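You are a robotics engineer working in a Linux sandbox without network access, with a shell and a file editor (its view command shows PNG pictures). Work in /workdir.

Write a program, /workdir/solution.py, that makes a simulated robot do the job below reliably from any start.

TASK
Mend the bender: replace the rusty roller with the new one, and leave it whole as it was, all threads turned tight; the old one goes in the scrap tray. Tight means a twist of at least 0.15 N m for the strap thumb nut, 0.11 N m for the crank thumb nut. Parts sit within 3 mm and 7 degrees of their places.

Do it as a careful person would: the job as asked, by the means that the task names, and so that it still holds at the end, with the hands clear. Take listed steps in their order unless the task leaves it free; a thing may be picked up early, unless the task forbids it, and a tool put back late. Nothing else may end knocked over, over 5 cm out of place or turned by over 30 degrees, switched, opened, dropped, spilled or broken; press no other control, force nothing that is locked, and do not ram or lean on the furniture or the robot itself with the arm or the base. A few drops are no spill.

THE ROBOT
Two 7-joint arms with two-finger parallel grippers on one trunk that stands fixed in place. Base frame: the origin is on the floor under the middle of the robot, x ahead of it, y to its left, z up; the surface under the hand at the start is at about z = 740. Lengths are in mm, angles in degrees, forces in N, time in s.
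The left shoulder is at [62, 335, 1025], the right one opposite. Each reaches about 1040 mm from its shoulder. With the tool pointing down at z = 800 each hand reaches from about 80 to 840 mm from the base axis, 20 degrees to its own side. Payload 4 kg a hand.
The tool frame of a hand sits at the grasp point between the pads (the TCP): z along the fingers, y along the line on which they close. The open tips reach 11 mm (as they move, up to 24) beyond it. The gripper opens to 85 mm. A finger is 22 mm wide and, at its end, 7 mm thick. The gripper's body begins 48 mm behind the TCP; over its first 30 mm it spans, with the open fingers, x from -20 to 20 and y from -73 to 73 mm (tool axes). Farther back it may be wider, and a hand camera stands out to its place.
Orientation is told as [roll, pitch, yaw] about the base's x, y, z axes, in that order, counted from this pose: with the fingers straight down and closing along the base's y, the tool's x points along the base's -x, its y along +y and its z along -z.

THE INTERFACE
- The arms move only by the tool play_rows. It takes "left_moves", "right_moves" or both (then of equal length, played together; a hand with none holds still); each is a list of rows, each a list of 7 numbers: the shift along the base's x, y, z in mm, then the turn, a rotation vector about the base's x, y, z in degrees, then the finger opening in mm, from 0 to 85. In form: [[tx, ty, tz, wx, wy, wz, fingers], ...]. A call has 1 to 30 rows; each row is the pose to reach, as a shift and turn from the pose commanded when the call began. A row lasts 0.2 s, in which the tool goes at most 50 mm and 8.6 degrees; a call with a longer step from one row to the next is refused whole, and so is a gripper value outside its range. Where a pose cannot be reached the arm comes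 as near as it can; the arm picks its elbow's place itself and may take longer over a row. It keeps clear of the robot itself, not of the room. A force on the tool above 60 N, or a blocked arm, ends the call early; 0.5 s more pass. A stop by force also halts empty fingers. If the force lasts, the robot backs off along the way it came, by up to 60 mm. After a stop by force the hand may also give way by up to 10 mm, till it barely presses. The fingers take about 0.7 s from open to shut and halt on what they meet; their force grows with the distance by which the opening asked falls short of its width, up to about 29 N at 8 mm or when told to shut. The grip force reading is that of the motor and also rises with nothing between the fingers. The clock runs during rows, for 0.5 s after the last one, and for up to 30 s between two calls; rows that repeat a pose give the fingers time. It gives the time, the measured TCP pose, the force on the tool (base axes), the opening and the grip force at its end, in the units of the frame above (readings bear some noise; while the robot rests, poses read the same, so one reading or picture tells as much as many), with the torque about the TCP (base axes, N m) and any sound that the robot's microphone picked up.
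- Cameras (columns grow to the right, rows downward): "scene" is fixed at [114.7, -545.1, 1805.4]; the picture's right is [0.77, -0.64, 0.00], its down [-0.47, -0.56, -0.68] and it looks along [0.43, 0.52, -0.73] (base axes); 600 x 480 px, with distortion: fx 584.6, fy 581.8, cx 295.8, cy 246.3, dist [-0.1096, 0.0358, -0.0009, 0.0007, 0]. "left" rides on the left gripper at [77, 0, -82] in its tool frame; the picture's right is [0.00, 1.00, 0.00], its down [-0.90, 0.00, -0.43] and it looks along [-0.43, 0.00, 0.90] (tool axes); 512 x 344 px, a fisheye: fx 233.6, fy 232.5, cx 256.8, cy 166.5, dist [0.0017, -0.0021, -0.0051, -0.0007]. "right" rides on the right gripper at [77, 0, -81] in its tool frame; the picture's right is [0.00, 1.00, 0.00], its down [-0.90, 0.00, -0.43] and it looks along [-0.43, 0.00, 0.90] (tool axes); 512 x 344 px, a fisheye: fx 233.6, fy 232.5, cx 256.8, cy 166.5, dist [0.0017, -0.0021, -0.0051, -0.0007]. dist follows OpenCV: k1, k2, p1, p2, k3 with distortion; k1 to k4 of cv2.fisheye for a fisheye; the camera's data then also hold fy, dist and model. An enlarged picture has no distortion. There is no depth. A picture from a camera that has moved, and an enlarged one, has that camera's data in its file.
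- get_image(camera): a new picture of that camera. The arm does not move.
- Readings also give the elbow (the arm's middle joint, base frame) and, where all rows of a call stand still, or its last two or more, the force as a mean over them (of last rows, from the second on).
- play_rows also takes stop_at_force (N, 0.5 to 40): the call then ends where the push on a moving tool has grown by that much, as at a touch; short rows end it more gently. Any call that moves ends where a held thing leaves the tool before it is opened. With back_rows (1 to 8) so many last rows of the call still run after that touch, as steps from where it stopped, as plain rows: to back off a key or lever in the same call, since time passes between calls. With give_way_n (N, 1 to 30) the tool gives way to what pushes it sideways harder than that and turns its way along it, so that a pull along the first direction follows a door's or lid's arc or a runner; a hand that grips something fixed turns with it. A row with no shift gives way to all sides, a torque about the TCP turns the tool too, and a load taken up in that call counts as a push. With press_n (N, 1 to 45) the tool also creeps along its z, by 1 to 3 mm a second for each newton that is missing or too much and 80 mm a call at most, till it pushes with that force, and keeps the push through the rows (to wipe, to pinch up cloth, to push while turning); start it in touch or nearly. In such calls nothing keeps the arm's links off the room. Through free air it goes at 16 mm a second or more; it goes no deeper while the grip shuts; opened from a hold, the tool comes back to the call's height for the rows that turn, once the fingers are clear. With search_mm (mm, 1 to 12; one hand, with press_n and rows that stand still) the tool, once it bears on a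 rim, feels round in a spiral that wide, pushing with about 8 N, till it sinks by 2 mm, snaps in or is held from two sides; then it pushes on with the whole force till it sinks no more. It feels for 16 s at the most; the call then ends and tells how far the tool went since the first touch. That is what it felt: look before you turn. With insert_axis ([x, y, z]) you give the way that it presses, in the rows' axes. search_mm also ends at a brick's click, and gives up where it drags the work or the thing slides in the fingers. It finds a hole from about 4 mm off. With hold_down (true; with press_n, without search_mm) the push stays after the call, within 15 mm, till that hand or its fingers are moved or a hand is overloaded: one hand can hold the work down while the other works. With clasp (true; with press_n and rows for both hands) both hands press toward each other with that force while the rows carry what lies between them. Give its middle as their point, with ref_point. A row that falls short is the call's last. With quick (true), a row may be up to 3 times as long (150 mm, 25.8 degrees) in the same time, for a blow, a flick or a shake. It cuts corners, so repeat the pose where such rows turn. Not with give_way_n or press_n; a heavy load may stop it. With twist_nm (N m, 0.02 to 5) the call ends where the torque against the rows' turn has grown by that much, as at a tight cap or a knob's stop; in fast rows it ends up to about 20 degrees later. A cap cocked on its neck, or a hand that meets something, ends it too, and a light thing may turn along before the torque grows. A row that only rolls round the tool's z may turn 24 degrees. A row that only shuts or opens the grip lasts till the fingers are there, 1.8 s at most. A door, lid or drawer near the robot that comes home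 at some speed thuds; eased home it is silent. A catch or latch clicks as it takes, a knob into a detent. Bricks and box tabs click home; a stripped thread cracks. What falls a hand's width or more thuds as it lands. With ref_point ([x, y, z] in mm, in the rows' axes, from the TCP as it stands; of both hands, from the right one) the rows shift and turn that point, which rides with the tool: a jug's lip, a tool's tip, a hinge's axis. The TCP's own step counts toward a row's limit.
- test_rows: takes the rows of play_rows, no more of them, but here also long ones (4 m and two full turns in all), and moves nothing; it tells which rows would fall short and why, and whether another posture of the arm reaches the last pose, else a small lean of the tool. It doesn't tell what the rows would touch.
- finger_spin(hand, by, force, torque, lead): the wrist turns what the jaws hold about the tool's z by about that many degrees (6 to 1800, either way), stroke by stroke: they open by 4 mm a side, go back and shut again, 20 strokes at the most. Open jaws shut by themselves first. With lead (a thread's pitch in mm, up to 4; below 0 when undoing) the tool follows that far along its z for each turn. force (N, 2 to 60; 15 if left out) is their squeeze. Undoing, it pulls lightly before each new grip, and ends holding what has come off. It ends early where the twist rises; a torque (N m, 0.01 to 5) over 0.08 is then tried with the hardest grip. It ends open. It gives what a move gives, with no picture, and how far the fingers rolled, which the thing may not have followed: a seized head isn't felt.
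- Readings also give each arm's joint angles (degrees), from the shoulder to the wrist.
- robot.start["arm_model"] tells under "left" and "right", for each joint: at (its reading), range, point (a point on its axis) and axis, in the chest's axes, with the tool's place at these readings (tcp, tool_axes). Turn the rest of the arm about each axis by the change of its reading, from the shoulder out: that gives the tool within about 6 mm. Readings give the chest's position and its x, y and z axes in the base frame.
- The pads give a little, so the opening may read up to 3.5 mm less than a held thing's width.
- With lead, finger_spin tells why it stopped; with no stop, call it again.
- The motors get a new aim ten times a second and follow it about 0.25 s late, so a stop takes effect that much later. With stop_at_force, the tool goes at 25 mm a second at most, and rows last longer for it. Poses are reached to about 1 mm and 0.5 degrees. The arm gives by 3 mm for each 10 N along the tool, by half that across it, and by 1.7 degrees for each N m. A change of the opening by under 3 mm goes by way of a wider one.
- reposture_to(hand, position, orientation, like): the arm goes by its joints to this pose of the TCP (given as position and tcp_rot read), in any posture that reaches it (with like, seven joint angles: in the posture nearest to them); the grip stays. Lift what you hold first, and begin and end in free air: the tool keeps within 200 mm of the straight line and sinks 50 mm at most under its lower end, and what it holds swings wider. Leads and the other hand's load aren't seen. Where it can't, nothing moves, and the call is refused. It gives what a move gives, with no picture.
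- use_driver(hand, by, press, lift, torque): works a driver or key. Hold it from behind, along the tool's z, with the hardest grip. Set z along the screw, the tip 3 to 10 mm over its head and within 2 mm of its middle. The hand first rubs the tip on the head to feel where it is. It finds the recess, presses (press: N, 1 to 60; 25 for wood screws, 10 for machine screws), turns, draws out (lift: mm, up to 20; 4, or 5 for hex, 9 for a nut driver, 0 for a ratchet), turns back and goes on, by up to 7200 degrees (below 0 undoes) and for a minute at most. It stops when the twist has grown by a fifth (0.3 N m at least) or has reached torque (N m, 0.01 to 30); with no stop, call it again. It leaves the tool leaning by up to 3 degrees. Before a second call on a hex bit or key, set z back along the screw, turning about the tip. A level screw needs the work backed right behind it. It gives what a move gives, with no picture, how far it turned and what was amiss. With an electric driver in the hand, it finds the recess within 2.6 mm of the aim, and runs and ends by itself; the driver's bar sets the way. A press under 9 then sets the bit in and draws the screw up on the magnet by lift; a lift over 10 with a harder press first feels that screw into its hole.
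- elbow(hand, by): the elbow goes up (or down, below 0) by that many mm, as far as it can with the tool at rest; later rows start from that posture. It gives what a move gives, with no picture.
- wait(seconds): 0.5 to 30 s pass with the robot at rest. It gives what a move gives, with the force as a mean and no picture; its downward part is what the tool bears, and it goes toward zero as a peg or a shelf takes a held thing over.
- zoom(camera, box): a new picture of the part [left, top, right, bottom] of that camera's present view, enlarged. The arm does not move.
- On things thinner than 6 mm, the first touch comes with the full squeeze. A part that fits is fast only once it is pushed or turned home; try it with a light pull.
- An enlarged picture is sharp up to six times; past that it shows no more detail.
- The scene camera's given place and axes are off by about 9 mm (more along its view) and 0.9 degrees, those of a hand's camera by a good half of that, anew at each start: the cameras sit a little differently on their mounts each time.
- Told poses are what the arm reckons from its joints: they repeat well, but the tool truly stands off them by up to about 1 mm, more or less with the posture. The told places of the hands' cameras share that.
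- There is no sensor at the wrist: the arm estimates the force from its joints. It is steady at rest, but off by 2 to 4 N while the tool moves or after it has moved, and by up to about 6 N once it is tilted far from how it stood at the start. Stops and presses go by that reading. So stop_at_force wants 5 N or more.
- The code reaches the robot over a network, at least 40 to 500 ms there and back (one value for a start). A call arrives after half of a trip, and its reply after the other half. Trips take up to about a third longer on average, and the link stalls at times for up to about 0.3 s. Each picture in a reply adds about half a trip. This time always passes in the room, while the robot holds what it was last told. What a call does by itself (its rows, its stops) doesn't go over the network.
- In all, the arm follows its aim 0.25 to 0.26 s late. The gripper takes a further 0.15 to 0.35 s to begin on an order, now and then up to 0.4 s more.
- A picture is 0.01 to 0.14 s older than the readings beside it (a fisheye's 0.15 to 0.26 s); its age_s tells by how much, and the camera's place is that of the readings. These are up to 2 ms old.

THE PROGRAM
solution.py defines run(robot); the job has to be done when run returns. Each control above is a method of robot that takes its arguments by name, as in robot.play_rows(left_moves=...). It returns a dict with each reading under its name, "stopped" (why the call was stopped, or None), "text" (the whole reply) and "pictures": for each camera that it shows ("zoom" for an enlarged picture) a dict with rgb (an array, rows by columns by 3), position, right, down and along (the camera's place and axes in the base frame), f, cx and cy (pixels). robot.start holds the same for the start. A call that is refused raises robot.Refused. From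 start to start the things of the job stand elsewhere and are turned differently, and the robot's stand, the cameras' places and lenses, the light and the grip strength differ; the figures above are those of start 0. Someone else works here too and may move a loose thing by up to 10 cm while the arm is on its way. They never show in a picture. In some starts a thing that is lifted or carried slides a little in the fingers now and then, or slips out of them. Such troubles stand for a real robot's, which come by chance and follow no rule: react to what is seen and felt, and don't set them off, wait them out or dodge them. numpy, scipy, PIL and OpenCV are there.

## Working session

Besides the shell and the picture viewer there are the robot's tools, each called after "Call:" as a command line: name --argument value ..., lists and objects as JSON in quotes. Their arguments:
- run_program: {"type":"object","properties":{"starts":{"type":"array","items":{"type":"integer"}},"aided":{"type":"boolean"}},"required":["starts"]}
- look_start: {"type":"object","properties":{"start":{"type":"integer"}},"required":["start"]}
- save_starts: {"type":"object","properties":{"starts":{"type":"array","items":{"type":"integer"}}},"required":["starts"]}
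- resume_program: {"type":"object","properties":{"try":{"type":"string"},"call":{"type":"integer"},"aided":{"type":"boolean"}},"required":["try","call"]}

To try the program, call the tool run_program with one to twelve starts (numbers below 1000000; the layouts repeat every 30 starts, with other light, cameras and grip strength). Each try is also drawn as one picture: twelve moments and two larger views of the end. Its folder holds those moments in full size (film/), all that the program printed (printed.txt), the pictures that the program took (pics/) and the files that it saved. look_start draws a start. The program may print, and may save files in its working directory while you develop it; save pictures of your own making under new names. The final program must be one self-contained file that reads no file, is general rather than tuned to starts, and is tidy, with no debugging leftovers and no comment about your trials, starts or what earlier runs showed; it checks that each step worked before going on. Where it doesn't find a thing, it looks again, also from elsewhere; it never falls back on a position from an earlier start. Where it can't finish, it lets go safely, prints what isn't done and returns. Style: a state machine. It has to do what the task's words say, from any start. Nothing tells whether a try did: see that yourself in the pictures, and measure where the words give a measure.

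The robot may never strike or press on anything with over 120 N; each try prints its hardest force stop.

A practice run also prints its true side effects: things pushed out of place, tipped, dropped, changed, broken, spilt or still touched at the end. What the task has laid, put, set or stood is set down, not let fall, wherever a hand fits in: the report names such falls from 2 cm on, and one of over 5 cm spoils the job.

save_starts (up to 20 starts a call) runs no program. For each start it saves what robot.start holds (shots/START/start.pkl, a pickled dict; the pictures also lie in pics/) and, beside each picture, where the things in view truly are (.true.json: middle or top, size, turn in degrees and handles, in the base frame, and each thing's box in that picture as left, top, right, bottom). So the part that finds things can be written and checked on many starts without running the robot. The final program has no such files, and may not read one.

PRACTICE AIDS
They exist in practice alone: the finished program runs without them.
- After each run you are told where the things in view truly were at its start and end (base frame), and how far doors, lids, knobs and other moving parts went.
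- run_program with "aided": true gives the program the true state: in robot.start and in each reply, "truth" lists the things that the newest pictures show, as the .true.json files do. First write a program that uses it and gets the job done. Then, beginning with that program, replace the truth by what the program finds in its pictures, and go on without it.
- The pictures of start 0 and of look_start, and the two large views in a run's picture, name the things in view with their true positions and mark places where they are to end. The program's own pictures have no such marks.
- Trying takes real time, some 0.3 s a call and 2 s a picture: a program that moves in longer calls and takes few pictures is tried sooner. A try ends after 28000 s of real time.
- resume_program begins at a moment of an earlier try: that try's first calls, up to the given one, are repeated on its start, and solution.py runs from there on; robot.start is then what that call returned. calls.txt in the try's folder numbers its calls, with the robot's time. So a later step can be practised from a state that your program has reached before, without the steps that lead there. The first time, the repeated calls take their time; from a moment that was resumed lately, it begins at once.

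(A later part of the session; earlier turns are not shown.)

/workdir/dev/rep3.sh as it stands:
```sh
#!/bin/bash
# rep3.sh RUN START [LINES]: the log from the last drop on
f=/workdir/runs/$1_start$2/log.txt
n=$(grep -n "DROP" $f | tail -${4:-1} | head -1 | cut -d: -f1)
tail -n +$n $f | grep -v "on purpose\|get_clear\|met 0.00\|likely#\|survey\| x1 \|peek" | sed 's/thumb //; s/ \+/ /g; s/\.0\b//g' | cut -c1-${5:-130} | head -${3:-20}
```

```bash
cd /workdir && cat src/f_job.py
```

```text
# ---------------------------------------------------------------- the job

STROKE = TWIST[1] - TWIST[0]
PATIENCE = 7        # mishaps with one thing after which the job is given up


class Job:
    """The state machine: each state is a method that gives the next one, or None at the end."""

    def __init__(self, robot):
        self.robot, self.arm = robot, Arm(robot)
        self.scene = Scene(self.arm)
        self.part = self.scene.bender

    # ---- finding the work

    def begin(self):
        park_right_arm(self.robot)
        return self.find_bender

    def find_bender(self):
        scene = self.scene
        spots = grid(np.arange(300, 800, 8), np.arange(-150, 450, 8), [BENCH])
        for x, y in ((500, 180), (600, 100), (420, 250), (480, -50))[scene.bender.mishaps % 4:]:
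            scene.look_from(x, y)
            for mark, pose in likely_poses(scene.overview, FRAME, spots)[:1]:
                if mark > 0.12:
                    scene.set_bender(pose)
                    return self.calibrate
        raise Trouble("the bender is not to be seen")

    def calibrate(self):
        """Sees the bender from four sides, which gives both its place and the camera's place on the hand."""
        scene, arm, views = self.scene, self.arm, []
        for twist, aside, height in ((-40, 60, 200), (-40, 0, 170), (140, 0, 170), (140, 60, 200)):
            scene.travel(arm.facing(raised(scene.bender.pose, height), twist) @ shift(aside))
            views.append(scene.view(scene.bender, scene.bender.pose, 0))
        marks = [scene.bender] + [part for part in scene.upper if part is not scene.crank]
        motions, rows, shifts = level_motions(21, 1.5), [0.15 * np.eye(3, 5)], [np.zeros(3)]
        for view in views:
            rating = sum(rate_poses(view, t.shape.solids, t.pose, motions, 2.0, scene.others(t)) for t in marks)
            ray = raised(scene.bender.pose, 70)[:3, 3] - view.eye
            across = np.eye(3) - np.outer(ray, ray) / (ray @ ray)
            rows.append(across @ np.c_[-view.pose[:3, :3], np.eye(3, 2)])
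            shifts.append(across @ motions[rating.argmax(), :3])
        rough = np.linalg.lstsq(np.vstack(rows), np.concatenate(shifts), rcond=None)[0]
        mount, bender = arm.mount @ shift(*rough[:3]), shift(*rough[3:]) @ scene.bender.pose

        def place(q):
            scene.set_bender(bender @ shift(*q[6:8]) @ turn("z", q[8]))
            for view in views:
                view.pose = view.hand @ mount @ small_motion(q)
            return [(view, t.shape.solids, t.pose, scene.others(t) + view.in_hand) for view in views for t in marks]

        q, met = fit_edges(place, [8, 8, 8, 1, 1, 1, 10, 10, 5], (4, 3) + FINE)
        place(q)
        if met < GOOD_FIT - 0.1:
            raise Trouble("the bender could not be made out")
        arm.mount = mount @ small_motion(q)
        scene.crank.seat = scene.crank.seat @ turn("z", scene.crank_turn())
        scene.crank.pose = scene.seat(scene.crank)
        scene.bender.checked = True
        return self.survey

    def survey(self):
        """Makes sure where the loose things are; one that the bender's parts may still hide can wait."""
        scene = self.scene
        scene.look_from(*(scene.bender.pose[:2, 3] + LOOKOUTS[0]))
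        for thing in [t for t in scene.things[1:] if t.doubted or (t.where == LOOSE and not scene.seems_there(t))]:
            self.part = thing
            thing.doubted = not (scene.is_unmoved(thing) or scene.search(thing))
            if thing.doubted and thing in scene.upper and thing.where in (LOOSE, LOST) and not scene.is_open():
                thing.where = LOST
            elif thing.doubted:
                thing.mishaps += 2
                raise Trouble(f"the {thing.name} is not to be seen")
        return self.plan

    def due(self):
        """The part to work on: down to the rusty roller, then up from the new one; None when all is done."""
        scene = self.scene
        if not scene.is_open():
            return next(p for p in (*scene.upper[::-1], scene.old) if p.where in (ON_BENDER, JAMMED))
        return next((p for p in scene.parts if not p.checked), None)

    def plan(self):
        """Chooses the next step; a part that has fallen over or on the bender is put right first."""
        scene = self.scene
        if any(thing.mishaps >= PATIENCE or thing.takes >= 2 * PATIENCE for thing in scene.things):
            return self.give_up
        due = self.due()
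        astray = [p for p in scene.parts[1:] if scene.is_astray(p) and (any(scene.holds(p)) or due.mishaps > 1)]
        self.part = part = astray[0] if astray else due
        if part is None:
            self.part = scene.crank
            return self.check_crank
        if part is scene.old and scene.over_tray(part.pose) and (part.mishaps > 1 or not any(scene.holds(part))):
            return self.check_scrap
        if part.where == ON_BENDER and scene.is_open():
            return self.tighten if part.pitch else self.check_seat
        return self.unscrew if part.pitch and part.where != LOOSE else self.take

    # ---- taking and setting down

    def destination(self, grip):
        """The state that brings the part, held in grip, to its end or nearer to it, and how awkward that is."""
        scene, part = self.scene, self.part
        if part is scene.old:
            state, effort = self.scrap, scene.scrapping(grip)[0]
        elif scene.is_open() and part is self.due():
            state, effort = self.put_on, scene.seating(part, grip)[0]
        else:
            state, effort = self.park, math.inf
        if effort < math.inf:
            return state, effort
        rest = righted(part.shape, grip)
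        return self.park, 30 + tilt_of(rest) / 2 + tilt_of(rest @ np.linalg.inv(grip)) / 8

    def take(self):
        scene, part, shape = self.scene, self.part, self.part.shape
        part.takes += 1
        if not scene.look_closely(part):
            raise Trouble(f"the {part.name} is not where it was")
        options = [(effort + self.destination(between_pads(shape, np.linalg.inv(hand) @ part.pose))[1], hand)
                   for effort, hand in scene.holds(part)]
        if not options and part.where == LOOSE:
            return self.drag
        if not options:
            raise Trouble(f"the hand cannot get at the {part.name}")
        _, hand = least(options)
        scene.travel(raised(hand, 36), shape.width + PLAY)
        pose, met = scene.refine(part, part.pose, [scene.view(part, part.pose)], 6)
        if met < good_fit(pose) - 0.1 or apart(pose, part.pose) > 3:
            raise Trouble(f"the {part.name} is not where it was")
        self.close_on(hand)
        self.take_up()
        return self.lift

    def drag(self):
        """Draws a part that the fingers cannot get round away from its neighbours."""
        arm, (hand, way) = self.arm, self.scene.dragging(self.part)
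        self.scene.travel(raised(hand, 25), 0)
        arm.feel(raised(hand, -8), 5)
        arm.play(arm.path(arm.aim, way @ arm.aim, step=5), press_n=5)
        self.part.pose, self.part.doubted = way @ self.part.pose, True
        arm.go(raised(arm.aim, 30))
        return self.survey

    def close_on(self, hand):
        arm, part = self.arm, self.part
        arm.home_in(raised(hand, 18))
        if arm.feel(hand, 8) and arm.pose[2, 3] > hand[2, 3] + 2.5:
            raise Trouble(f"the fingers met something above the {part.name}")
        arm.set_fingers(0)
        if abs(arm.width - part.shape.width) > 4.5:
            raise Trouble(f"the fingers missed the {part.name}")

    def take_up(self):
        scene, part = self.scene, self.part
        scene.held, scene.grip = part, between_pads(part.shape, np.linalg.inv(self.arm.pose) @ part.pose)

    def has_load(self):
        return self.arm.width > self.scene.held.shape.width - 5

    def check_load(self):
        if not self.has_load():
            raise Trouble(f"the {self.part.name} slipped out of the fingers")

    def lift(self):
        """Draws the part off its pin, or up from the bench."""
        scene, arm, part = self.scene, self.arm, self.part
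        top = arm.aim[2, 3] + (50 if scene.is_astray(part) else 15)
        if scene.over_pin(part, part.pose):
            top = arm.aim[2, 3] + BENCH + part.pin + 8 - part.pose[2, 3]
        for _ in range(4):
            stuck = arm.feel(raised(arm.aim, top - arm.aim[2, 3]), 14)
            self.check_load()
            if not stuck:
                part.where = IN_HAND
                return self.destination(scene.grip)[0]
        self.let_go(part.where)
        raise Trouble(f"the {part.name} is stuck")

    def let_go(self, where):
        scene, arm = self.scene, self.arm
        part, scene.held = scene.held, None
        part.pose, part.where = arm.pose @ scene.grip, where
        arm.set_fingers(arm.width + 14)

    def set_down(self, hand, where):
        """Lowers the load till it rests, and lets go."""
        arm, scene = self.arm, self.scene
        self.check_load()
        arm.go(raised(hand, 14))
        for force in (5, 8):
            touched = arm.feel(raised(hand, -7), force)
            self.check_load()
            if touched and arm.pose[2, 3] < hand[2, 3] + 9:
                self.let_go(where)
                self.part.pose = hand @ scene.grip
                arm.go(raised(arm.aim, 40))
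                return
        raise Trouble(f"the {self.part.name} did not come to rest")

    def park(self):
        """Sets the load down on the bare bench, as near to upright as it can; after mishaps the hand leans less."""
        for share in (1, 0.6, 0)[self.part.mishaps // 4:]:
            effort, hand = self.scene.parking(share * np.array(LEAN))
            if effort < math.inf:
                break
        else:
            raise Trouble(f"there is no room to put the {self.part.name} down")
        self.scene.travel(raised(hand, 30))
        self.set_down(hand, LOOSE)
        self.part.doubted = tilt_of(self.scene.grip) > 25 or tilt_of(self.part.pose) > 8
        return self.survey

    def scrap(self):
        """Sets the rusty roller down in the tray."""
        scene, tray = self.scene, self.scene.tray
        if not scene.look_closely(tray):
            raise Trouble("the scrap tray is not where it was")
        effort, hand = scene.scrapping(scene.grip)
        if effort == math.inf:
            raise Trouble("the hand cannot get at the scrap tray")
        scene.travel(raised(hand, 55))
        pose, met = scene.refine(tray, tray.pose, [scene.view(tray, tray.pose)], 9)
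        if met < GOOD_FIT - 0.1 or apart(pose, tray.pose) > 6:
            raise Trouble("the scrap tray is not where it was")
        self.set_down(hand, IN_TRAY)
        return self.check_scrap

    def check_scrap(self):
        scene, old = self.scene, self.scene.old
        old.checked = ((scene.look_closely(old) or scene.find_near(old, old.pose))
                       and scene.look_closely(scene.tray) and scene.over_tray(old.pose))
        old.where = IN_TRAY if old.checked else LOOSE
        if not old.checked:
            raise Trouble("the rusty roller is not in the tray")
        return self.survey

    # ---- building up

    def put_on(self):
        """Brings the part over its pin and down on its seat, or a nut to the start of its thread."""
        scene, arm, part = self.scene, self.arm, self.part
        scene.travel(raised(scene.seating(part, scene.grip)[1], part.entry + 22))
        self.check_load()
        if not scene.measure_grip():
            raise Trouble(f"the {part.name} lies oddly in the fingers")
        effort, hand = scene.seating(part, scene.grip)
        if effort == math.inf:
            raise Trouble(f"the {part.name} has turned in the fingers")
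        arm.go(raised(hand, part.entry + 18))
        arm.home_in(raised(hand, part.entry + 5))
        if not self.push_home(hand):
            arm.feel_for_hole()
            self.check_load()
            if part.pitch:
                hand = shift(*(arm.pose[:2, 3] - hand[:2, 3])) @ hand
                arm.go(raised(arm.aim, 18))
                arm.home_in(raised(hand, part.entry + 5))
            if not self.push_home(hand):
                raise Trouble(f"the {part.name} does not go on")
        if part.pitch:
            return self.start_thread
        self.let_go(ON_BENDER)
        return self.check_seat

    def push_home(self, hand):
        """Lowers the load straight down, a little harder where it catches; tells whether it came to hand's height."""
        arm = self.arm
        for force in (6, 10):
            arm.feel(raised(arm.aim, hand[2, 3] - 5 - arm.aim[2, 3]), force)
            self.check_load()
            if arm.pose[2, 3] < hand[2, 3] + (1.8 if self.part.pitch else 4):
                return True
        return False

    def check_seat(self):
        """Looks whether the part is down on its seat."""
        scene, arm, part = self.scene, self.arm, self.part
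        seat, views = scene.seat(part), []
        for twist in (0, 150, 75):
            scene.travel(arm.facing(raised(seat, 105), twist) @ shift(10), 85)
            views.append(scene.view(part, seat))
            pose, met = scene.refine(part, seat, views, 1.5, rise=16)
            if met > GOOD_FIT - 0.1 and pose[2, 3] < seat[2, 3] + 1.5 + 0.5 * len(views):
                part.pose, part.checked = seat, True
                return self.survey
        if met < GOOD_FIT - 0.1:
            part.where, part.pose = LOOSE, seat
            raise Trouble(f"the {part.name} is not on the bender")
        part.where, part.pose = JAMMED, pose
        raise Trouble(f"the {part.name} is not down on its seat")

    # ---- threads

    def reach_nut(self, twist):
        hand = self.nut_hand(twist)
        self.scene.travel(raised(hand, 36), self.part.shape.width + PLAY)
        self.close_on(hand)

    def nut_hand(self, twist):
        shape = self.part.shape
        return self.arm.facing(raised(self.part.pose @ shape.contacts[0], TIP - shape.depth), twist)

    def turns_left(self):
        return (self.part.pose[2, 3] - self.scene.seat(self.part)[2, 3]) / self.part.pitch

    def wind(self, turns):
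        """Follows the nut's height for so many turns (above 0 undoes); gives by how much it changed."""
        nut, before = self.part, self.turns_left()
        after = np.clip(before + turns, 0, TURNS + 0.3)
        nut.pose = raised(self.scene.seat(nut), after * nut.pitch)
        return (after - before) * nut.pitch

    def comes_up(self):
        """Pulls lightly at what the fingers hold; where that is fast, the hand goes back."""
        arm = self.arm
        aim, height = arm.aim, arm.pose[2, 3]
        for pull, rise in ((6, 1.0), (12, 5.0)):
            arm.play([raised(aim, pull)])
            if arm.pose[2, 3] < height + rise:
                arm.play([aim])
                return False
        return True

    def unscrew(self):
        arm, nut = self.arm, self.part
        self.reach_nut(TWIST[0])
        for _ in range(14):
            arm.roll(STROKE, self.wind(STROKE / 360), opening=0)
            height = arm.pose[2, 3]
            if self.turns_left() > TURNS - 0.3 and self.comes_up():
                nut.pose = raised(nut.pose, arm.pose[2, 3] - height)
                self.take_up()
                return self.lift
            arm.roll(-STROKE, opening=nut.shape.width + 10)
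        raise Trouble(f"the {nut.name} does not come off")

    def start_thread(self):
        """Gives the nut its first stroke, about its own axis, and tries whether the thread has taken."""
        scene, arm, nut = self.scene, self.arm, self.part
        start, lead = arm.aim @ scene.grip, nut.pitch * 240 / 360
        arm.play([moved(start, [0, 0, -(lead + 1) * k, 0, 0, -240 * k]) @ np.linalg.inv(scene.grip)
                  for k in np.linspace(0, 1, 31)[1:]])
        self.check_load()
        if self.comes_up():
            raise Trouble(f"the {nut.name} did not take the thread")
        self.let_go(ON_BENDER)
        nut.pose = raised(scene.seat(nut), TURNS * nut.pitch - lead)
        return self.tighten

    def twist_borne(self, enough, opening):
        """Turns on at a nut in small steps, over one of its flats at most: gives the twist that it stood against."""
        arm = self.arm
        slack, peak = arm.torque, -math.inf
        arm.set_fingers(0)
        for _ in range(13):
            arm.roll(-4)
            peak = max(peak, arm.torque)
            if peak > slack + enough + 0.1:
                break
        arm.set_fingers(opening)
        return peak - max(slack, arm.torque)

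    def tighten(self):
        """Turns the nut down stroke by stroke till it stands against a twist well above the one asked for."""
        arm, nut = self.arm, self.part
        wide, enough, halted = nut.shape.width + 10, nut.tight + 0.15 / (1 + nut.mishaps), False
        self.reach_nut(TWIST[1])
        arm.set_fingers(wide)
        for _ in range(14):
            if (halted or self.turns_left() < 0.01) and self.twist_borne(enough, wide) > enough:
                nut.pose = self.scene.seat(nut)
                return self.check_seat
            angle = arm.twist(arm.aim) - TWIST[0]
            arm.roll(-angle, self.wind(-angle / 360), opening=0, twist_nm=0.35)
            halted = bool(arm.stopped)
            if halted:
                arm.set_fingers(wide)
                arm.go(self.nut_hand(arm.twist(arm.pose)))
            arm.roll(TWIST[1] - arm.twist(arm.aim), opening=wide)
        raise Trouble(f"the {nut.name} does not come tight")

    # ---- finishing

    def check_crank(self):
        """Looks whether the crank points as it did."""
        error = self.scene.crank_turn()
        self.part.pose = self.scene.seat(self.part) @ turn("z", error)
        return self.inspect if abs(error) < 2.5 else self.turn_crank

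    def turn_crank(self):
        """Turns the crank back to its place; its nut then has to be tried again."""
        scene, arm, crank = self.scene, self.arm, self.part
        crank.mishaps += 1
        _, hand = least(scene.holds(crank))
        if hand is None:
            raise Trouble("the hand cannot get at the crank")
        scene.travel(raised(hand, 36), crank.shape.width + PLAY)
        self.close_on(hand)
        self.take_up()
        arm.go(scene.seat(crank) @ np.linalg.inv(crank.pose) @ arm.aim)
        self.let_go(ON_BENDER)
        crank.pose, scene.upper[-1].checked = scene.seat(crank), False
        arm.go(raised(arm.aim, 40))
        return self.plan

    def inspect(self):
        scene, self.part = self.scene, self.scene.old
        self.check_scrap()
        scene.look_from(*(scene.bender.pose[:2, 3] + LOOKOUTS[0]))
        print("The bender is mended.")
        return None

    # ---- mishaps

    def recover(self, trouble):
        print(f"Mishap: {trouble}.")
        self.part.mishaps += 1
        self.part.doubted = not self.part.checked
        self.scene.failures.append(self.arm.aim)
        return self.give_up if self.part.mishaps > PATIENCE + 2 else self.get_clear

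    def get_clear(self):
        """Lifts the hand from whatever it was at, and chooses how to go on."""
        scene, arm = self.scene, self.arm
        arm.aim = arm.pose
        if scene.held and not self.has_load():
            self.let_go(LOOSE)
            if not scene.over_pin(self.part, self.part.pose):
                self.part.pose = raised(self.part.pose, BENCH - self.part.pose[2, 3])
        if not scene.held:
            arm.set_fingers(min(85, arm.width + 14))
        arm.feel(raised(arm.aim, np.clip(BENCH + 190 - arm.pose[2, 3], 0, 110)), 20)
        if scene.held:
            return self.park
        if self.part.mishaps >= PATIENCE:
            return self.give_up
        return self.survey if scene.bender.checked else self.find_bender

    def give_up(self):
        """Sets down what the hand holds, takes the hand away and tells what is left."""
        scene, arm = self.scene, self.arm
        try:
            arm.aim = arm.pose
            for force in (6, 12) * bool(scene.held):
                arm.feel(raised(arm.aim, BENCH + TIP - arm.pose[2, 3]), force)
            arm.set_fingers(min(85, arm.width + 14))
            arm.feel(raised(arm.aim, BENCH + 260 - arm.pose[2, 3]), 20)
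        except (Trouble, self.robot.Refused) as trouble:
            print(f"Mishap: {trouble}.")
        left = [p.name for p in scene.parts if not p.checked or p.mishaps >= PATIENCE]
        print(f"Not done: {', '.join(left)}.")
        return None


def run(robot):
    job = Job(robot)
    state = job.begin
    while state:
        try:
            state = state()
        except (Trouble, robot.Refused) as trouble:
            state = job.recover(trouble)
```

```bash
cd /workdir && dev/rep3.sh 035 27 200 | tail -n +60 | head -70; echo ------; dev/rep3.sh 035 20 25; echo -----; dev/rep3.sh 035 2 25
```

```text
1047s c367 lift rusty roller
1050s c368 scrap rusty roller
 see#72 scrap tray met 0.99 at [613.6,-110.4,740] yaw -6 tilt 0 err [-0.4,0.6,-0.8] dyaw 0 tilt 0
 see#73 scrap tray met 0.98 at [615.6,-110.6,740] yaw -5.9 tilt 0 err [1.6,0.4,-0.8] dyaw 0.1 tilt 0
 down lean -0 rest 105 off [-0.5,0.7,24.4,-0,0,-0.1] wj [-0,61,34,90] j [36,57,-13,56,12,67,-40] e 124.9
Mishap: the rusty roller did not come to rest.
1067s c377 park rusty roller
 down lean -35 rest 70 off [-0.1,0,-0.4,0.3,-0.1,-0.2] wj [40,51,27,335] j [-13,42,-18,111,-25,48,-42] e 399
 search rusty roller
 make#76 x2 rusty roller met 0.67 at [407.1,204.8,757.9] tilt 90 err [0.4,0.9,0.8] tilt 90
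1097s c391 take rusty roller
 see#77 rusty roller met 0.74 at [406.7,204,757.9] yaw -120.2 tilt 90 err [-0,0.1,0.8] tilt 90
 see#78 rusty roller met 0.73 at [407.1,205,757.9] yaw -120.1 tilt 90 err [0.4,1.1,0.8] tilt 90
 grip lean -0 width 14.4 off [-0.3,-0.4,0.8,0.3,-0.2,0.1] wj [-0,24,87,226] j [29,35,3,122,-4,23,-82] e 218.9
1129s c400 lift rusty roller
1132s c401 scrap rusty roller
 see#79 scrap tray met 0.98 at [613.7,-111.3,740] yaw -6.3 tilt 0 err [-0.3,0.7,-0.8] dyaw -0.3 tilt 0
 see#80 scrap tray met 0.99 at [615.5,-111.6,740] yaw -6.3 tilt 0 err [1.5,0.4,-0.8] dyaw -0.3 tilt 0
 down lean 0 rest 90 off [0,0.8,25.9,-0.3,-0.1,-0.2] wj [-0,62,34,91] j [36,56,-13,57,12,68,-40] e 127.1
Mishap: the rusty roller did not come to rest.
1149s c410 park rusty roller
 down lean -21 rest 69 off [-0,-0.3,0.2,0.1,-0.3,0.1] wj [-19,53,-33,137] j [26,44,-26,99,36,63,19] e 209.1
Mishap: the rusty roller did not come to rest.
1164s c416 park rusty roller
 down lean -21 rest 69 off [-0.3,-0.1,-0.4,0.1,0.1,-0.1] wj [52,25,66,234] j [16,34,-9,118,-35,25,-82] e 271
Mishap: the rusty roller did not come to rest.
1183s c423 park rusty roller
 down lean -21 rest 69 off [-0.6,-0.4,-0.4,-0,-0,0.1] wj [-12,78,-29,29] j [46,61,-27,59,33,86,17] e 73.1
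Mishap: the rusty roller did not come to rest.
1202s c430 park rusty roller
 down lean -21 rest 69 off [0.6,-0,-0.4,-0.1,0.2,0.1] wj [36,37,53,229] j [13,37,-13,110,-22,38,-66] e 277.9
Mishap: the rusty roller did not come to rest.
1220s c437 park rusty roller
 ! 438 play_rows heard: thud; stopped in row 8 (left hand): the held thing left the tool; the commanded pose is now the measured o
Mishap: the arm was stopped (stopped in row 8 (left hand): the held thing left the tool; the commanded pose is now the measured on
1229s c441 give_up rusty roller
Not done: rusty roller, new roller, top strap, right strap nut, left strap thumb nut, crank, crank thumb nut.
END t 1234.2 calls 443 mishaps 11 elbow (403.9, 'c381') leant 0 cpu 195
------
DROP crank nut 63
 search crank nut
 make#98 x2 crank nut met 0.54 at [548.8,181,786.7] tilt 90 err [638.9,-93.5,779.5] tilt 0
1510s c603 take crank nut
 see#99 crank nut met 0.72 at [560.7,194.5,786.7] yaw 89.8 tilt 90 err [650.7,-80,779.5] tilt 0
 see#100 crank nut met 0.26 at [555.8,187.7,786.7] yaw 91.4 tilt 90 err [645.7,-86.8,779.5] tilt 0
Mishap: the crank nut is not where it was.
 search crank nut
 make#103 x2 crank nut met 0.69 at [523.5,194.4,754.2] tilt 96 err [613.5,-80.1,746.3] tilt 0
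 make#106 x2 crank nut met 0.51 at [487.8,131.9,774.7] tilt 90 err [570.3,-149.8,767.5] tilt 0
 make#115 x2 crank nut met 0.45 at [486.2,184.8,774.7] tilt 90 err [568.7,-97.3,767.5] tilt 0
 make#117 x2 crank nut met 0.49 at [488,136.9,774.7] tilt 90 err [570.5,-144.9,767.5] tilt 0
 make#119 x2 crank nut met 0.44 at [468.8,130.3,774.7] tilt 90 err [566.3,-151.8,767.5] tilt 0
 make#125 x2 crank nut met 0.40 at [515.3,140.9,803] tilt 180 err [605.1,-141.1,788.5] tilt 0
 make#127 x2 crank nut met 0.46 at [518.4,82,803] tilt 180 err [608.2,-200,788.5] tilt 0
Mishap: the crank nut is not to be seen.
 search crank nut
 make#141 x2 crank nut met 0.43 at [511,143.8,803] tilt 180 err [600.8,-138.2,788.5] tilt 0
 make#148 x2 crank nut met 0.48 at [486.2,186.6,774.7] tilt 90 err [568.7,-95.7,767.5] tilt 0
 make#152 x2 crank nut met 0.50 at [488.4,136.7,774.7] tilt 90 err [570.9,-145.1,767.5] tilt 0
 make#158 x2 crank nut met 0.41 at [516.4,140.7,803] tilt 180 err [606.2,-141.3,788.5] tilt 0
Mishap: the crank nut is not to be seen.
2131s c768 give_up crank nut
Not done: crank nut.
END t 2132.6 calls 770 mishaps 9 elbow (397, 'c86') leant 0 cpu 453
-----
DROP crank nut 41
 search crank nut
 make#159 x2 crank nut met 0.48 at [568,81.1,803] tilt 180 err [458.9,268.1,742.5] tilt 0
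 make#166 x2 crank nut met 0.50 at [581.1,144.9,802.7] tilt 90 err [464.7,331.3,749.5] tilt 0
 make#169 x2 crank nut met 0.52 at [507.5,35.1,754.7] tilt 90 err [406,222.1,701.5] tilt 0
 make#174 x2 crank nut met 0.47 at [567,80.6,803] tilt 180 err [457.9,267.6,742.5] tilt 0
 make#180 x2 crank nut met 0.46 at [564.5,143.2,803] tilt 180 err [455.3,330.2,742.5] tilt 0
Mishap: the crank nut is not to be seen.
 search crank nut
 make#185 x2 crank nut met 0.59 at [567.9,89.1,786.7] tilt 90 err [458.5,283.6,733.5] tilt 0
 make#187 x2 crank nut met 0.45 at [566.9,81.2,803] tilt 180 err [457.8,268.2,742.5] tilt 0
 make#189 x2 crank nut met 0.71 at [638,-145.7,748.8] tilt 33 err [527.7,45.4,702] tilt 0
2429s c778 take crank nut
 see#190 crank nut met 0.48 at [637.8,-146,748.8] yaw 115.9 tilt 33 err [527.4,44.9,702] tilt 0
Mishap: the crank nut is not where it was.
 search crank nut
 make#193 x2 crank nut met 0.51 at [641.4,-133.3,751.9] tilt 50 err [527.3,50.9,703.6] tilt 0
 make#198 x2 crank nut met 0.43 at [564.6,142.2,803] tilt 180 err [455.4,329.2,742.5] tilt 0
 make#201 x2 crank nut met 0.49 at [506.8,47.8,754.7] tilt 90 err [405.3,234.8,701.5] tilt 0
 make#206 x2 crank nut met 0.47 at [565.9,80.5,803] tilt 180 err [456.7,267.5,742.5] tilt 0
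 make#208 x2 crank nut met 0.48 at [517.5,140.1,774.7] tilt 90 err [416,327.2,721.5] tilt 0
 make#214 x2 crank nut met 0.48 at [564.6,143.4,803] tilt 180 err [455.4,330.4,742.5] tilt 0
Mishap: the crank nut is not to be seen.
2741s c857 give_up crank nut
Not done: crank nut.
```

```bash
cd /workdir && cat dev/hooks.py && cat dev/x6.py && grep -n "c368\|c401\|c410\|c416" runs/035_start27/log.txt | head; sed -n 365,380p runs/035_start27/calls.txt | cut -c1-250
```

```text
# ======== dev hooks
import pickle, time, traceback, builtins
LOG = []; CUR = {'truth': [], 't': 0, 'job': None, 'calls': 0, 'elbow': (0, '')}
_LOGF = open('log.txt', 'w')
def print(*a):
    builtins.print(*a, file=_LOGF); _LOGF.flush()
    if str(a[0]).startswith(('END', 'Trace', 'Not done')): builtins.print(*a)
NAMES = {'crank': 'bender crank', 'left strap thumb nut': 'strap thumb nut', 'right strap thumb nut': 'strap thumb nut', 'bender': 'guide roller'}
def R1(v, n=1): return str(np.round(np.asarray(v, float), n).tolist()).replace(' ', '')
class Proxy:
    def __init__(s, r): s.r = r; s.start = r.start; s.Refused = r.Refused
    def __getattr__(s, n):
        f = getattr(s.r, n)
        def g(**k):
            o = f(**k); CUR['calls'] += 1
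            if 't' in o: CUR['t'] = o['t']; CUR['o'] = {a: b for a, b in o.items() if a.startswith('left')}
            if 'left_elbow' in o: CUR['elbow'] = max(CUR['elbow'], (o['left_elbow'][1], f"c{CUR['calls']}"))
            if o.get('truth') and n in ('zoom', 'get_image'): CUR['truth'] = o['truth']
            if n in ('zoom', 'get_image'):
                p = dict(list(o['pictures'].values())[0]); p['rgb'] = cv2.imencode('.png', p['rgb'])[1]
                j = CUR['job']
                LOG.append(dict(pic=p, hand=j.arm.pose, mount=j.arm.mount, width=j.arm.width, truth=o.get('truth'), state=CUR.get('state'), part=j.part and j.part.name, t=CUR['t'], call=CUR['calls'], grip=j.scene.grip, held=j.scene.held and j.scene.held.name, poses={t.name: t.pose for t in j.scene.things}))
            extra = [l for l in o['text'].split('\n') if l and not l.startswith(('left', 'right', 'chest', 't:', 'stops so'))] if 't' in o else []
            extra = [l for l in extra if not l.startswith('hardest press') and not ('stop_at_force' in k and 'as much as was asked' in l) and 'torque grew' not in l]
            CUR['leant'] = CUR.get('leant', 0) + any('leant' in l or 'blocked' in l or 'crack' in l for l in extra)
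            if extra: print('      !', CUR['calls'], n, '; '.join(extra)[:200], 'at', o.get('left_position'))
            return o
        return g
def verr(thing, pose):
    ts = [t for t in CUR['truth'] if t['name'] == NAMES.get(thing.name, thing.name) and 'centre' in t]
    if not ts or thing.name == 'bender': return ''
    p = apply(pose, thing.shape.points); c = apply(pose, (thing.shape.points.min(0) + thing.shape.points.max(0)) / 2)
    if thing.name == 'crank': c = apply(pose, (29.5, 0, 20))
    t = min(ts, key=lambda t: np.linalg.norm(c - t['centre']))
    y = f" dyaw {wrap(yaw_of(pose) - t['yaw'], thing.shape.period):.1f}" if thing.shape.period else ''
    return f"err {R1(c - t['centre'])}{y} tilt {t['tilt']}"
def hook(cls, name):
    def deco(f):
        orig = getattr(cls, name)
        def g(self, *a, **k): return f(orig, self, *a, **k)
        g.__name__ = name; setattr(cls, name, g)
    return deco
@hook(Scene, 'refine')
def _(orig, s, thing, guess, view, half, rise=0, **k):
    pose, met = orig(s, thing, guess, view, half, rise, **k); LOG[-1].update(fit=(thing.name, guess, pose, met))
    print(f'    see#{len(LOG)-1} {thing.name} met {met:.2f} at {R1(pose[:3,3])} yaw {yaw_of(pose):.1f} tilt {tilt_of(pose):.0f}', verr(thing, pose)); return pose, met
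@hook(Scene, 'measure_grip')
def _(orig, s):
    g = s.grip; ok = orig(s); LOG[-1].update(fit=(s.held.name, s.arm.pose @ g, s.arm.pose @ s.grip, ok))
    print(f'    hand#{len(LOG)-1} {s.held.name} ok {ok} slid {R1(row(g, s.grip, 0)[:6])} yaw {yaw_of(s.arm.pose):.0f}', verr(s.held, s.arm.pose @ s.grip)); return ok
@hook(Scene, 'best_pose')
def _(orig, s, thing, views, rests, spots):
    pose, met = orig(s, thing, views, rests, spots)
    for e in LOG[-len(views):]: e.update(fit=(thing.name, pose, pose, met))
    print(f'    make#{len(LOG)-1} x{len(views)} {thing.name} met {met:.2f} at {R1(pose[:3,3])} tilt {tilt_of(pose):.0f}', verr(thing, pose)); return pose, met
@hook(Job, 'close_on')
def _(orig, s, hand):
    try: orig(s, hand)
    finally:
        if tilt_of(hand) > 5 or tilt_of(s.part.pose) > 8: print(f'    grip lean {math.degrees(math.atan2(-hand[2, 0], hand[2, 2])):.0f} width {s.arm.width} off {R1(row(hand, s.arm.pose, 0)[:6])} wj {R1(s.arm.posture(hand), 0)} j {R1(CUR["o"]["left_joint angles"], 0)} e {CUR["o"]["left_elbow"][1]}')
@hook(Job, 'set_down')
def _(orig, s, hand, where):
    if tilt_of(hand) > 5 or tilt_of(s.scene.grip) > 8: print(f'    down lean {math.degrees(math.atan2(-hand[2, 0], hand[2, 2])):.0f} rest {tilt_of(hand @ s.scene.grip):.0f} off {R1(row(raised(hand, 30), s.arm.pose, 0)[:6])} wj {R1(s.arm.posture(hand), 0)} j {R1(CUR["o"]["left_joint angles"], 0)} e {CUR["o"]["left_elbow"][1]}')
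    orig(s, hand, where)
@hook(Scene, 'search')
def _(orig, s, thing):
    print('    search', thing.name); return orig(s, thing)
@hook(Job, 'push_home')
def _(orig, s, hand):
    ok = orig(s, hand); print(f'    push {ok} off {R1(s.arm.pose[:3,3] - hand[:3,3])} F {CUR["o"]["left_ft_force"]}'); return ok
@hook(Job, 'twist_borne')
def _(orig, s, *a):
    v = orig(s, *a); print(f'    twist {v:.2f} left {s.turns_left():.2f}')
    if s.part.name == 'crank thumb nut': peek(s, 'after test')
    return v
def peek(job, label):
    if not job.robot.start.get('truth'): return
    o = job.robot.r.get_image(camera='left'); CUR['calls'] += 1
    print('    peek', label, [(t['name'][:8], t['yaw'], t['tilt'], t['centre'][2]) for t in o['truth'] if 'crank' in t['name']])
@hook(Job, 'wind')
def _(orig, s, turns):
    if turns < 0 and s.part.name == 'crank thumb nut' and (s.turns_left() < 1.5 or s.turns_left() > 5): peek(s, f'left {s.turns_left():.2f}')
    return orig(s, turns)
@hook(Job, 'comes_up')
def _(orig, s):
    z = s.arm.pose[2, 3]; play = s.arm.play; got = []
    def spy(*a, **k):
        play(*a, **k); got.append((round(s.arm.pose[2, 3] - z, 1), CUR['o']['left_ft_force'][2]))
    s.arm.play = spy
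    try: ok = orig(s)
    finally: del s.arm.play
    print(f'    pull {ok} rise/F {got[0][0]} {got[0][1]}'); return ok
@hook(Arm, 'feel_for_hole')
def _(orig, s):
    a = s.pose; orig(s); print('    spiral', R1(s.pose[:3, 3] - a[:3, 3]))
_likely = likely_poses
def likely_poses(view, shape, spots, *a, **k):
    f = _likely(view, shape, spots, *a, **k); print(f'    likely#{len(LOG)-1}', [(round(float(m), 2), R1(p[:3, 3], 0), round(tilt_of(p))) for m, p in f[:3]]); return f
def make_job(robot): job = Job(robot); return job, job.begin
def run(robot):
    robot = Proxy(robot); job, state = make_job(robot); CUR['job'] = job; mishaps = 0
    try:
        while state:
            CUR['state'] = state.__name__
            if state.__name__ != 'plan': print(f"{CUR['t']:.0f}s c{CUR['calls']} {state.__name__} {job.part and job.part.name}")
            try:
                name = state.__name__; state = state()
                if name == 'calibrate': print('    bender', R1(job.scene.bender.pose[:3, 3]), round(yaw_of(job.scene.bender.pose), 2), 'mount', R1(job.arm.mount[:3, 3]), verr(job.scene.upper[-1], job.scene.upper[-1].pose))
            except (Trouble, robot.Refused) as trouble:
                mishaps += 1; state = job.recover(trouble)
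    except Exception:
        print(traceback.format_exc())
    finally:
        print('END t', CUR['t'], 'calls', CUR['calls'], 'mishaps', mishaps, 'elbow', CUR.get('elbow'), 'leant', CUR.get('leant'), 'cpu', round(time.process_time()))
        pickle.dump(LOG, open('log.pkl', 'wb'))
RNG = None; DROPPED = set()
@hook(Scene, 'travel')
def _(orig, s, target, opening=None):
    global RNG
    arm = s.arm; part = s.held
    if RNG is None: RNG = np.random.default_rng(int(abs(arm.robot.start['left_position'][0] * 10)) + SEED)
    key = part and (part.name, s.old.where == ON_BENDER)
    if not part or key in DROPPED or tilt_of(s.grip) > 31: return orig(s, target, opening)
    DROPPED.add(key)
    if RNG.random() > (P_OFF if key[1] or part in (s.old, s.new) else P_ON): return orig(s, target, opening)
    got = []; arm.go = lambda *c, **k: got.extend(c)
    try: orig(s, target, opening)
    except Trouble: pass
    del arm.go
    poses = [arm.aim]
    for c in got[:-1]:
        if not np.allclose(c, poses[-1], atol=1e-3): poses += arm.path(poses[-1], c, 25)
    poses = (poses[1:] + poses[-1:] * 3)[:30]
    k = int(RNG.integers(0, len(poses) - 3)); w = arm.width + 9; want = apart(poses[min(k + 2, len(poses) - 1)], s.bender.pose); poses = poses[:k + 4]
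    arm.send([row(arm.aim, T, 0 if i < k else w) for i, T in enumerate(poses)], poses[-1])
    arm.set_fingers(0)
    print('DROP', part.name, round(want))
    raise Trouble('dropped on purpose')
SEED, P_OFF, P_ON = 3, 0.33, 0.33
@hook(Job, 'survey')
def _(orig, s):
    if CUR['t'] > 2700 or sum(p.where == LOST for p in s.scene.parts) > 1: return None
    return orig(s)
143:1050s c368 scrap rusty roller
160:1132s c401 scrap rusty roller
166:1149s c410 park rusty roller
170:1164s c416 park rusty roller
365 1043.9 s play_rows
366 1045.5 s play_rows
367 1046.8 s play_rows
368 1049.8 s play_rows
369 1053.7 s play_rows
370 1054.0 s zoom
371 1056.3 s play_rows
372 1056.5 s zoom
373 1057.9 s play_rows
374 1059.2 s play_rows
375 1060.5 s play_rows
376 1065.3 s play_rows
377 1066.6 s play_rows
378 1072.0 s play_rows
379 1073.1 s play_rows
380 1075.3 s play_rows
```

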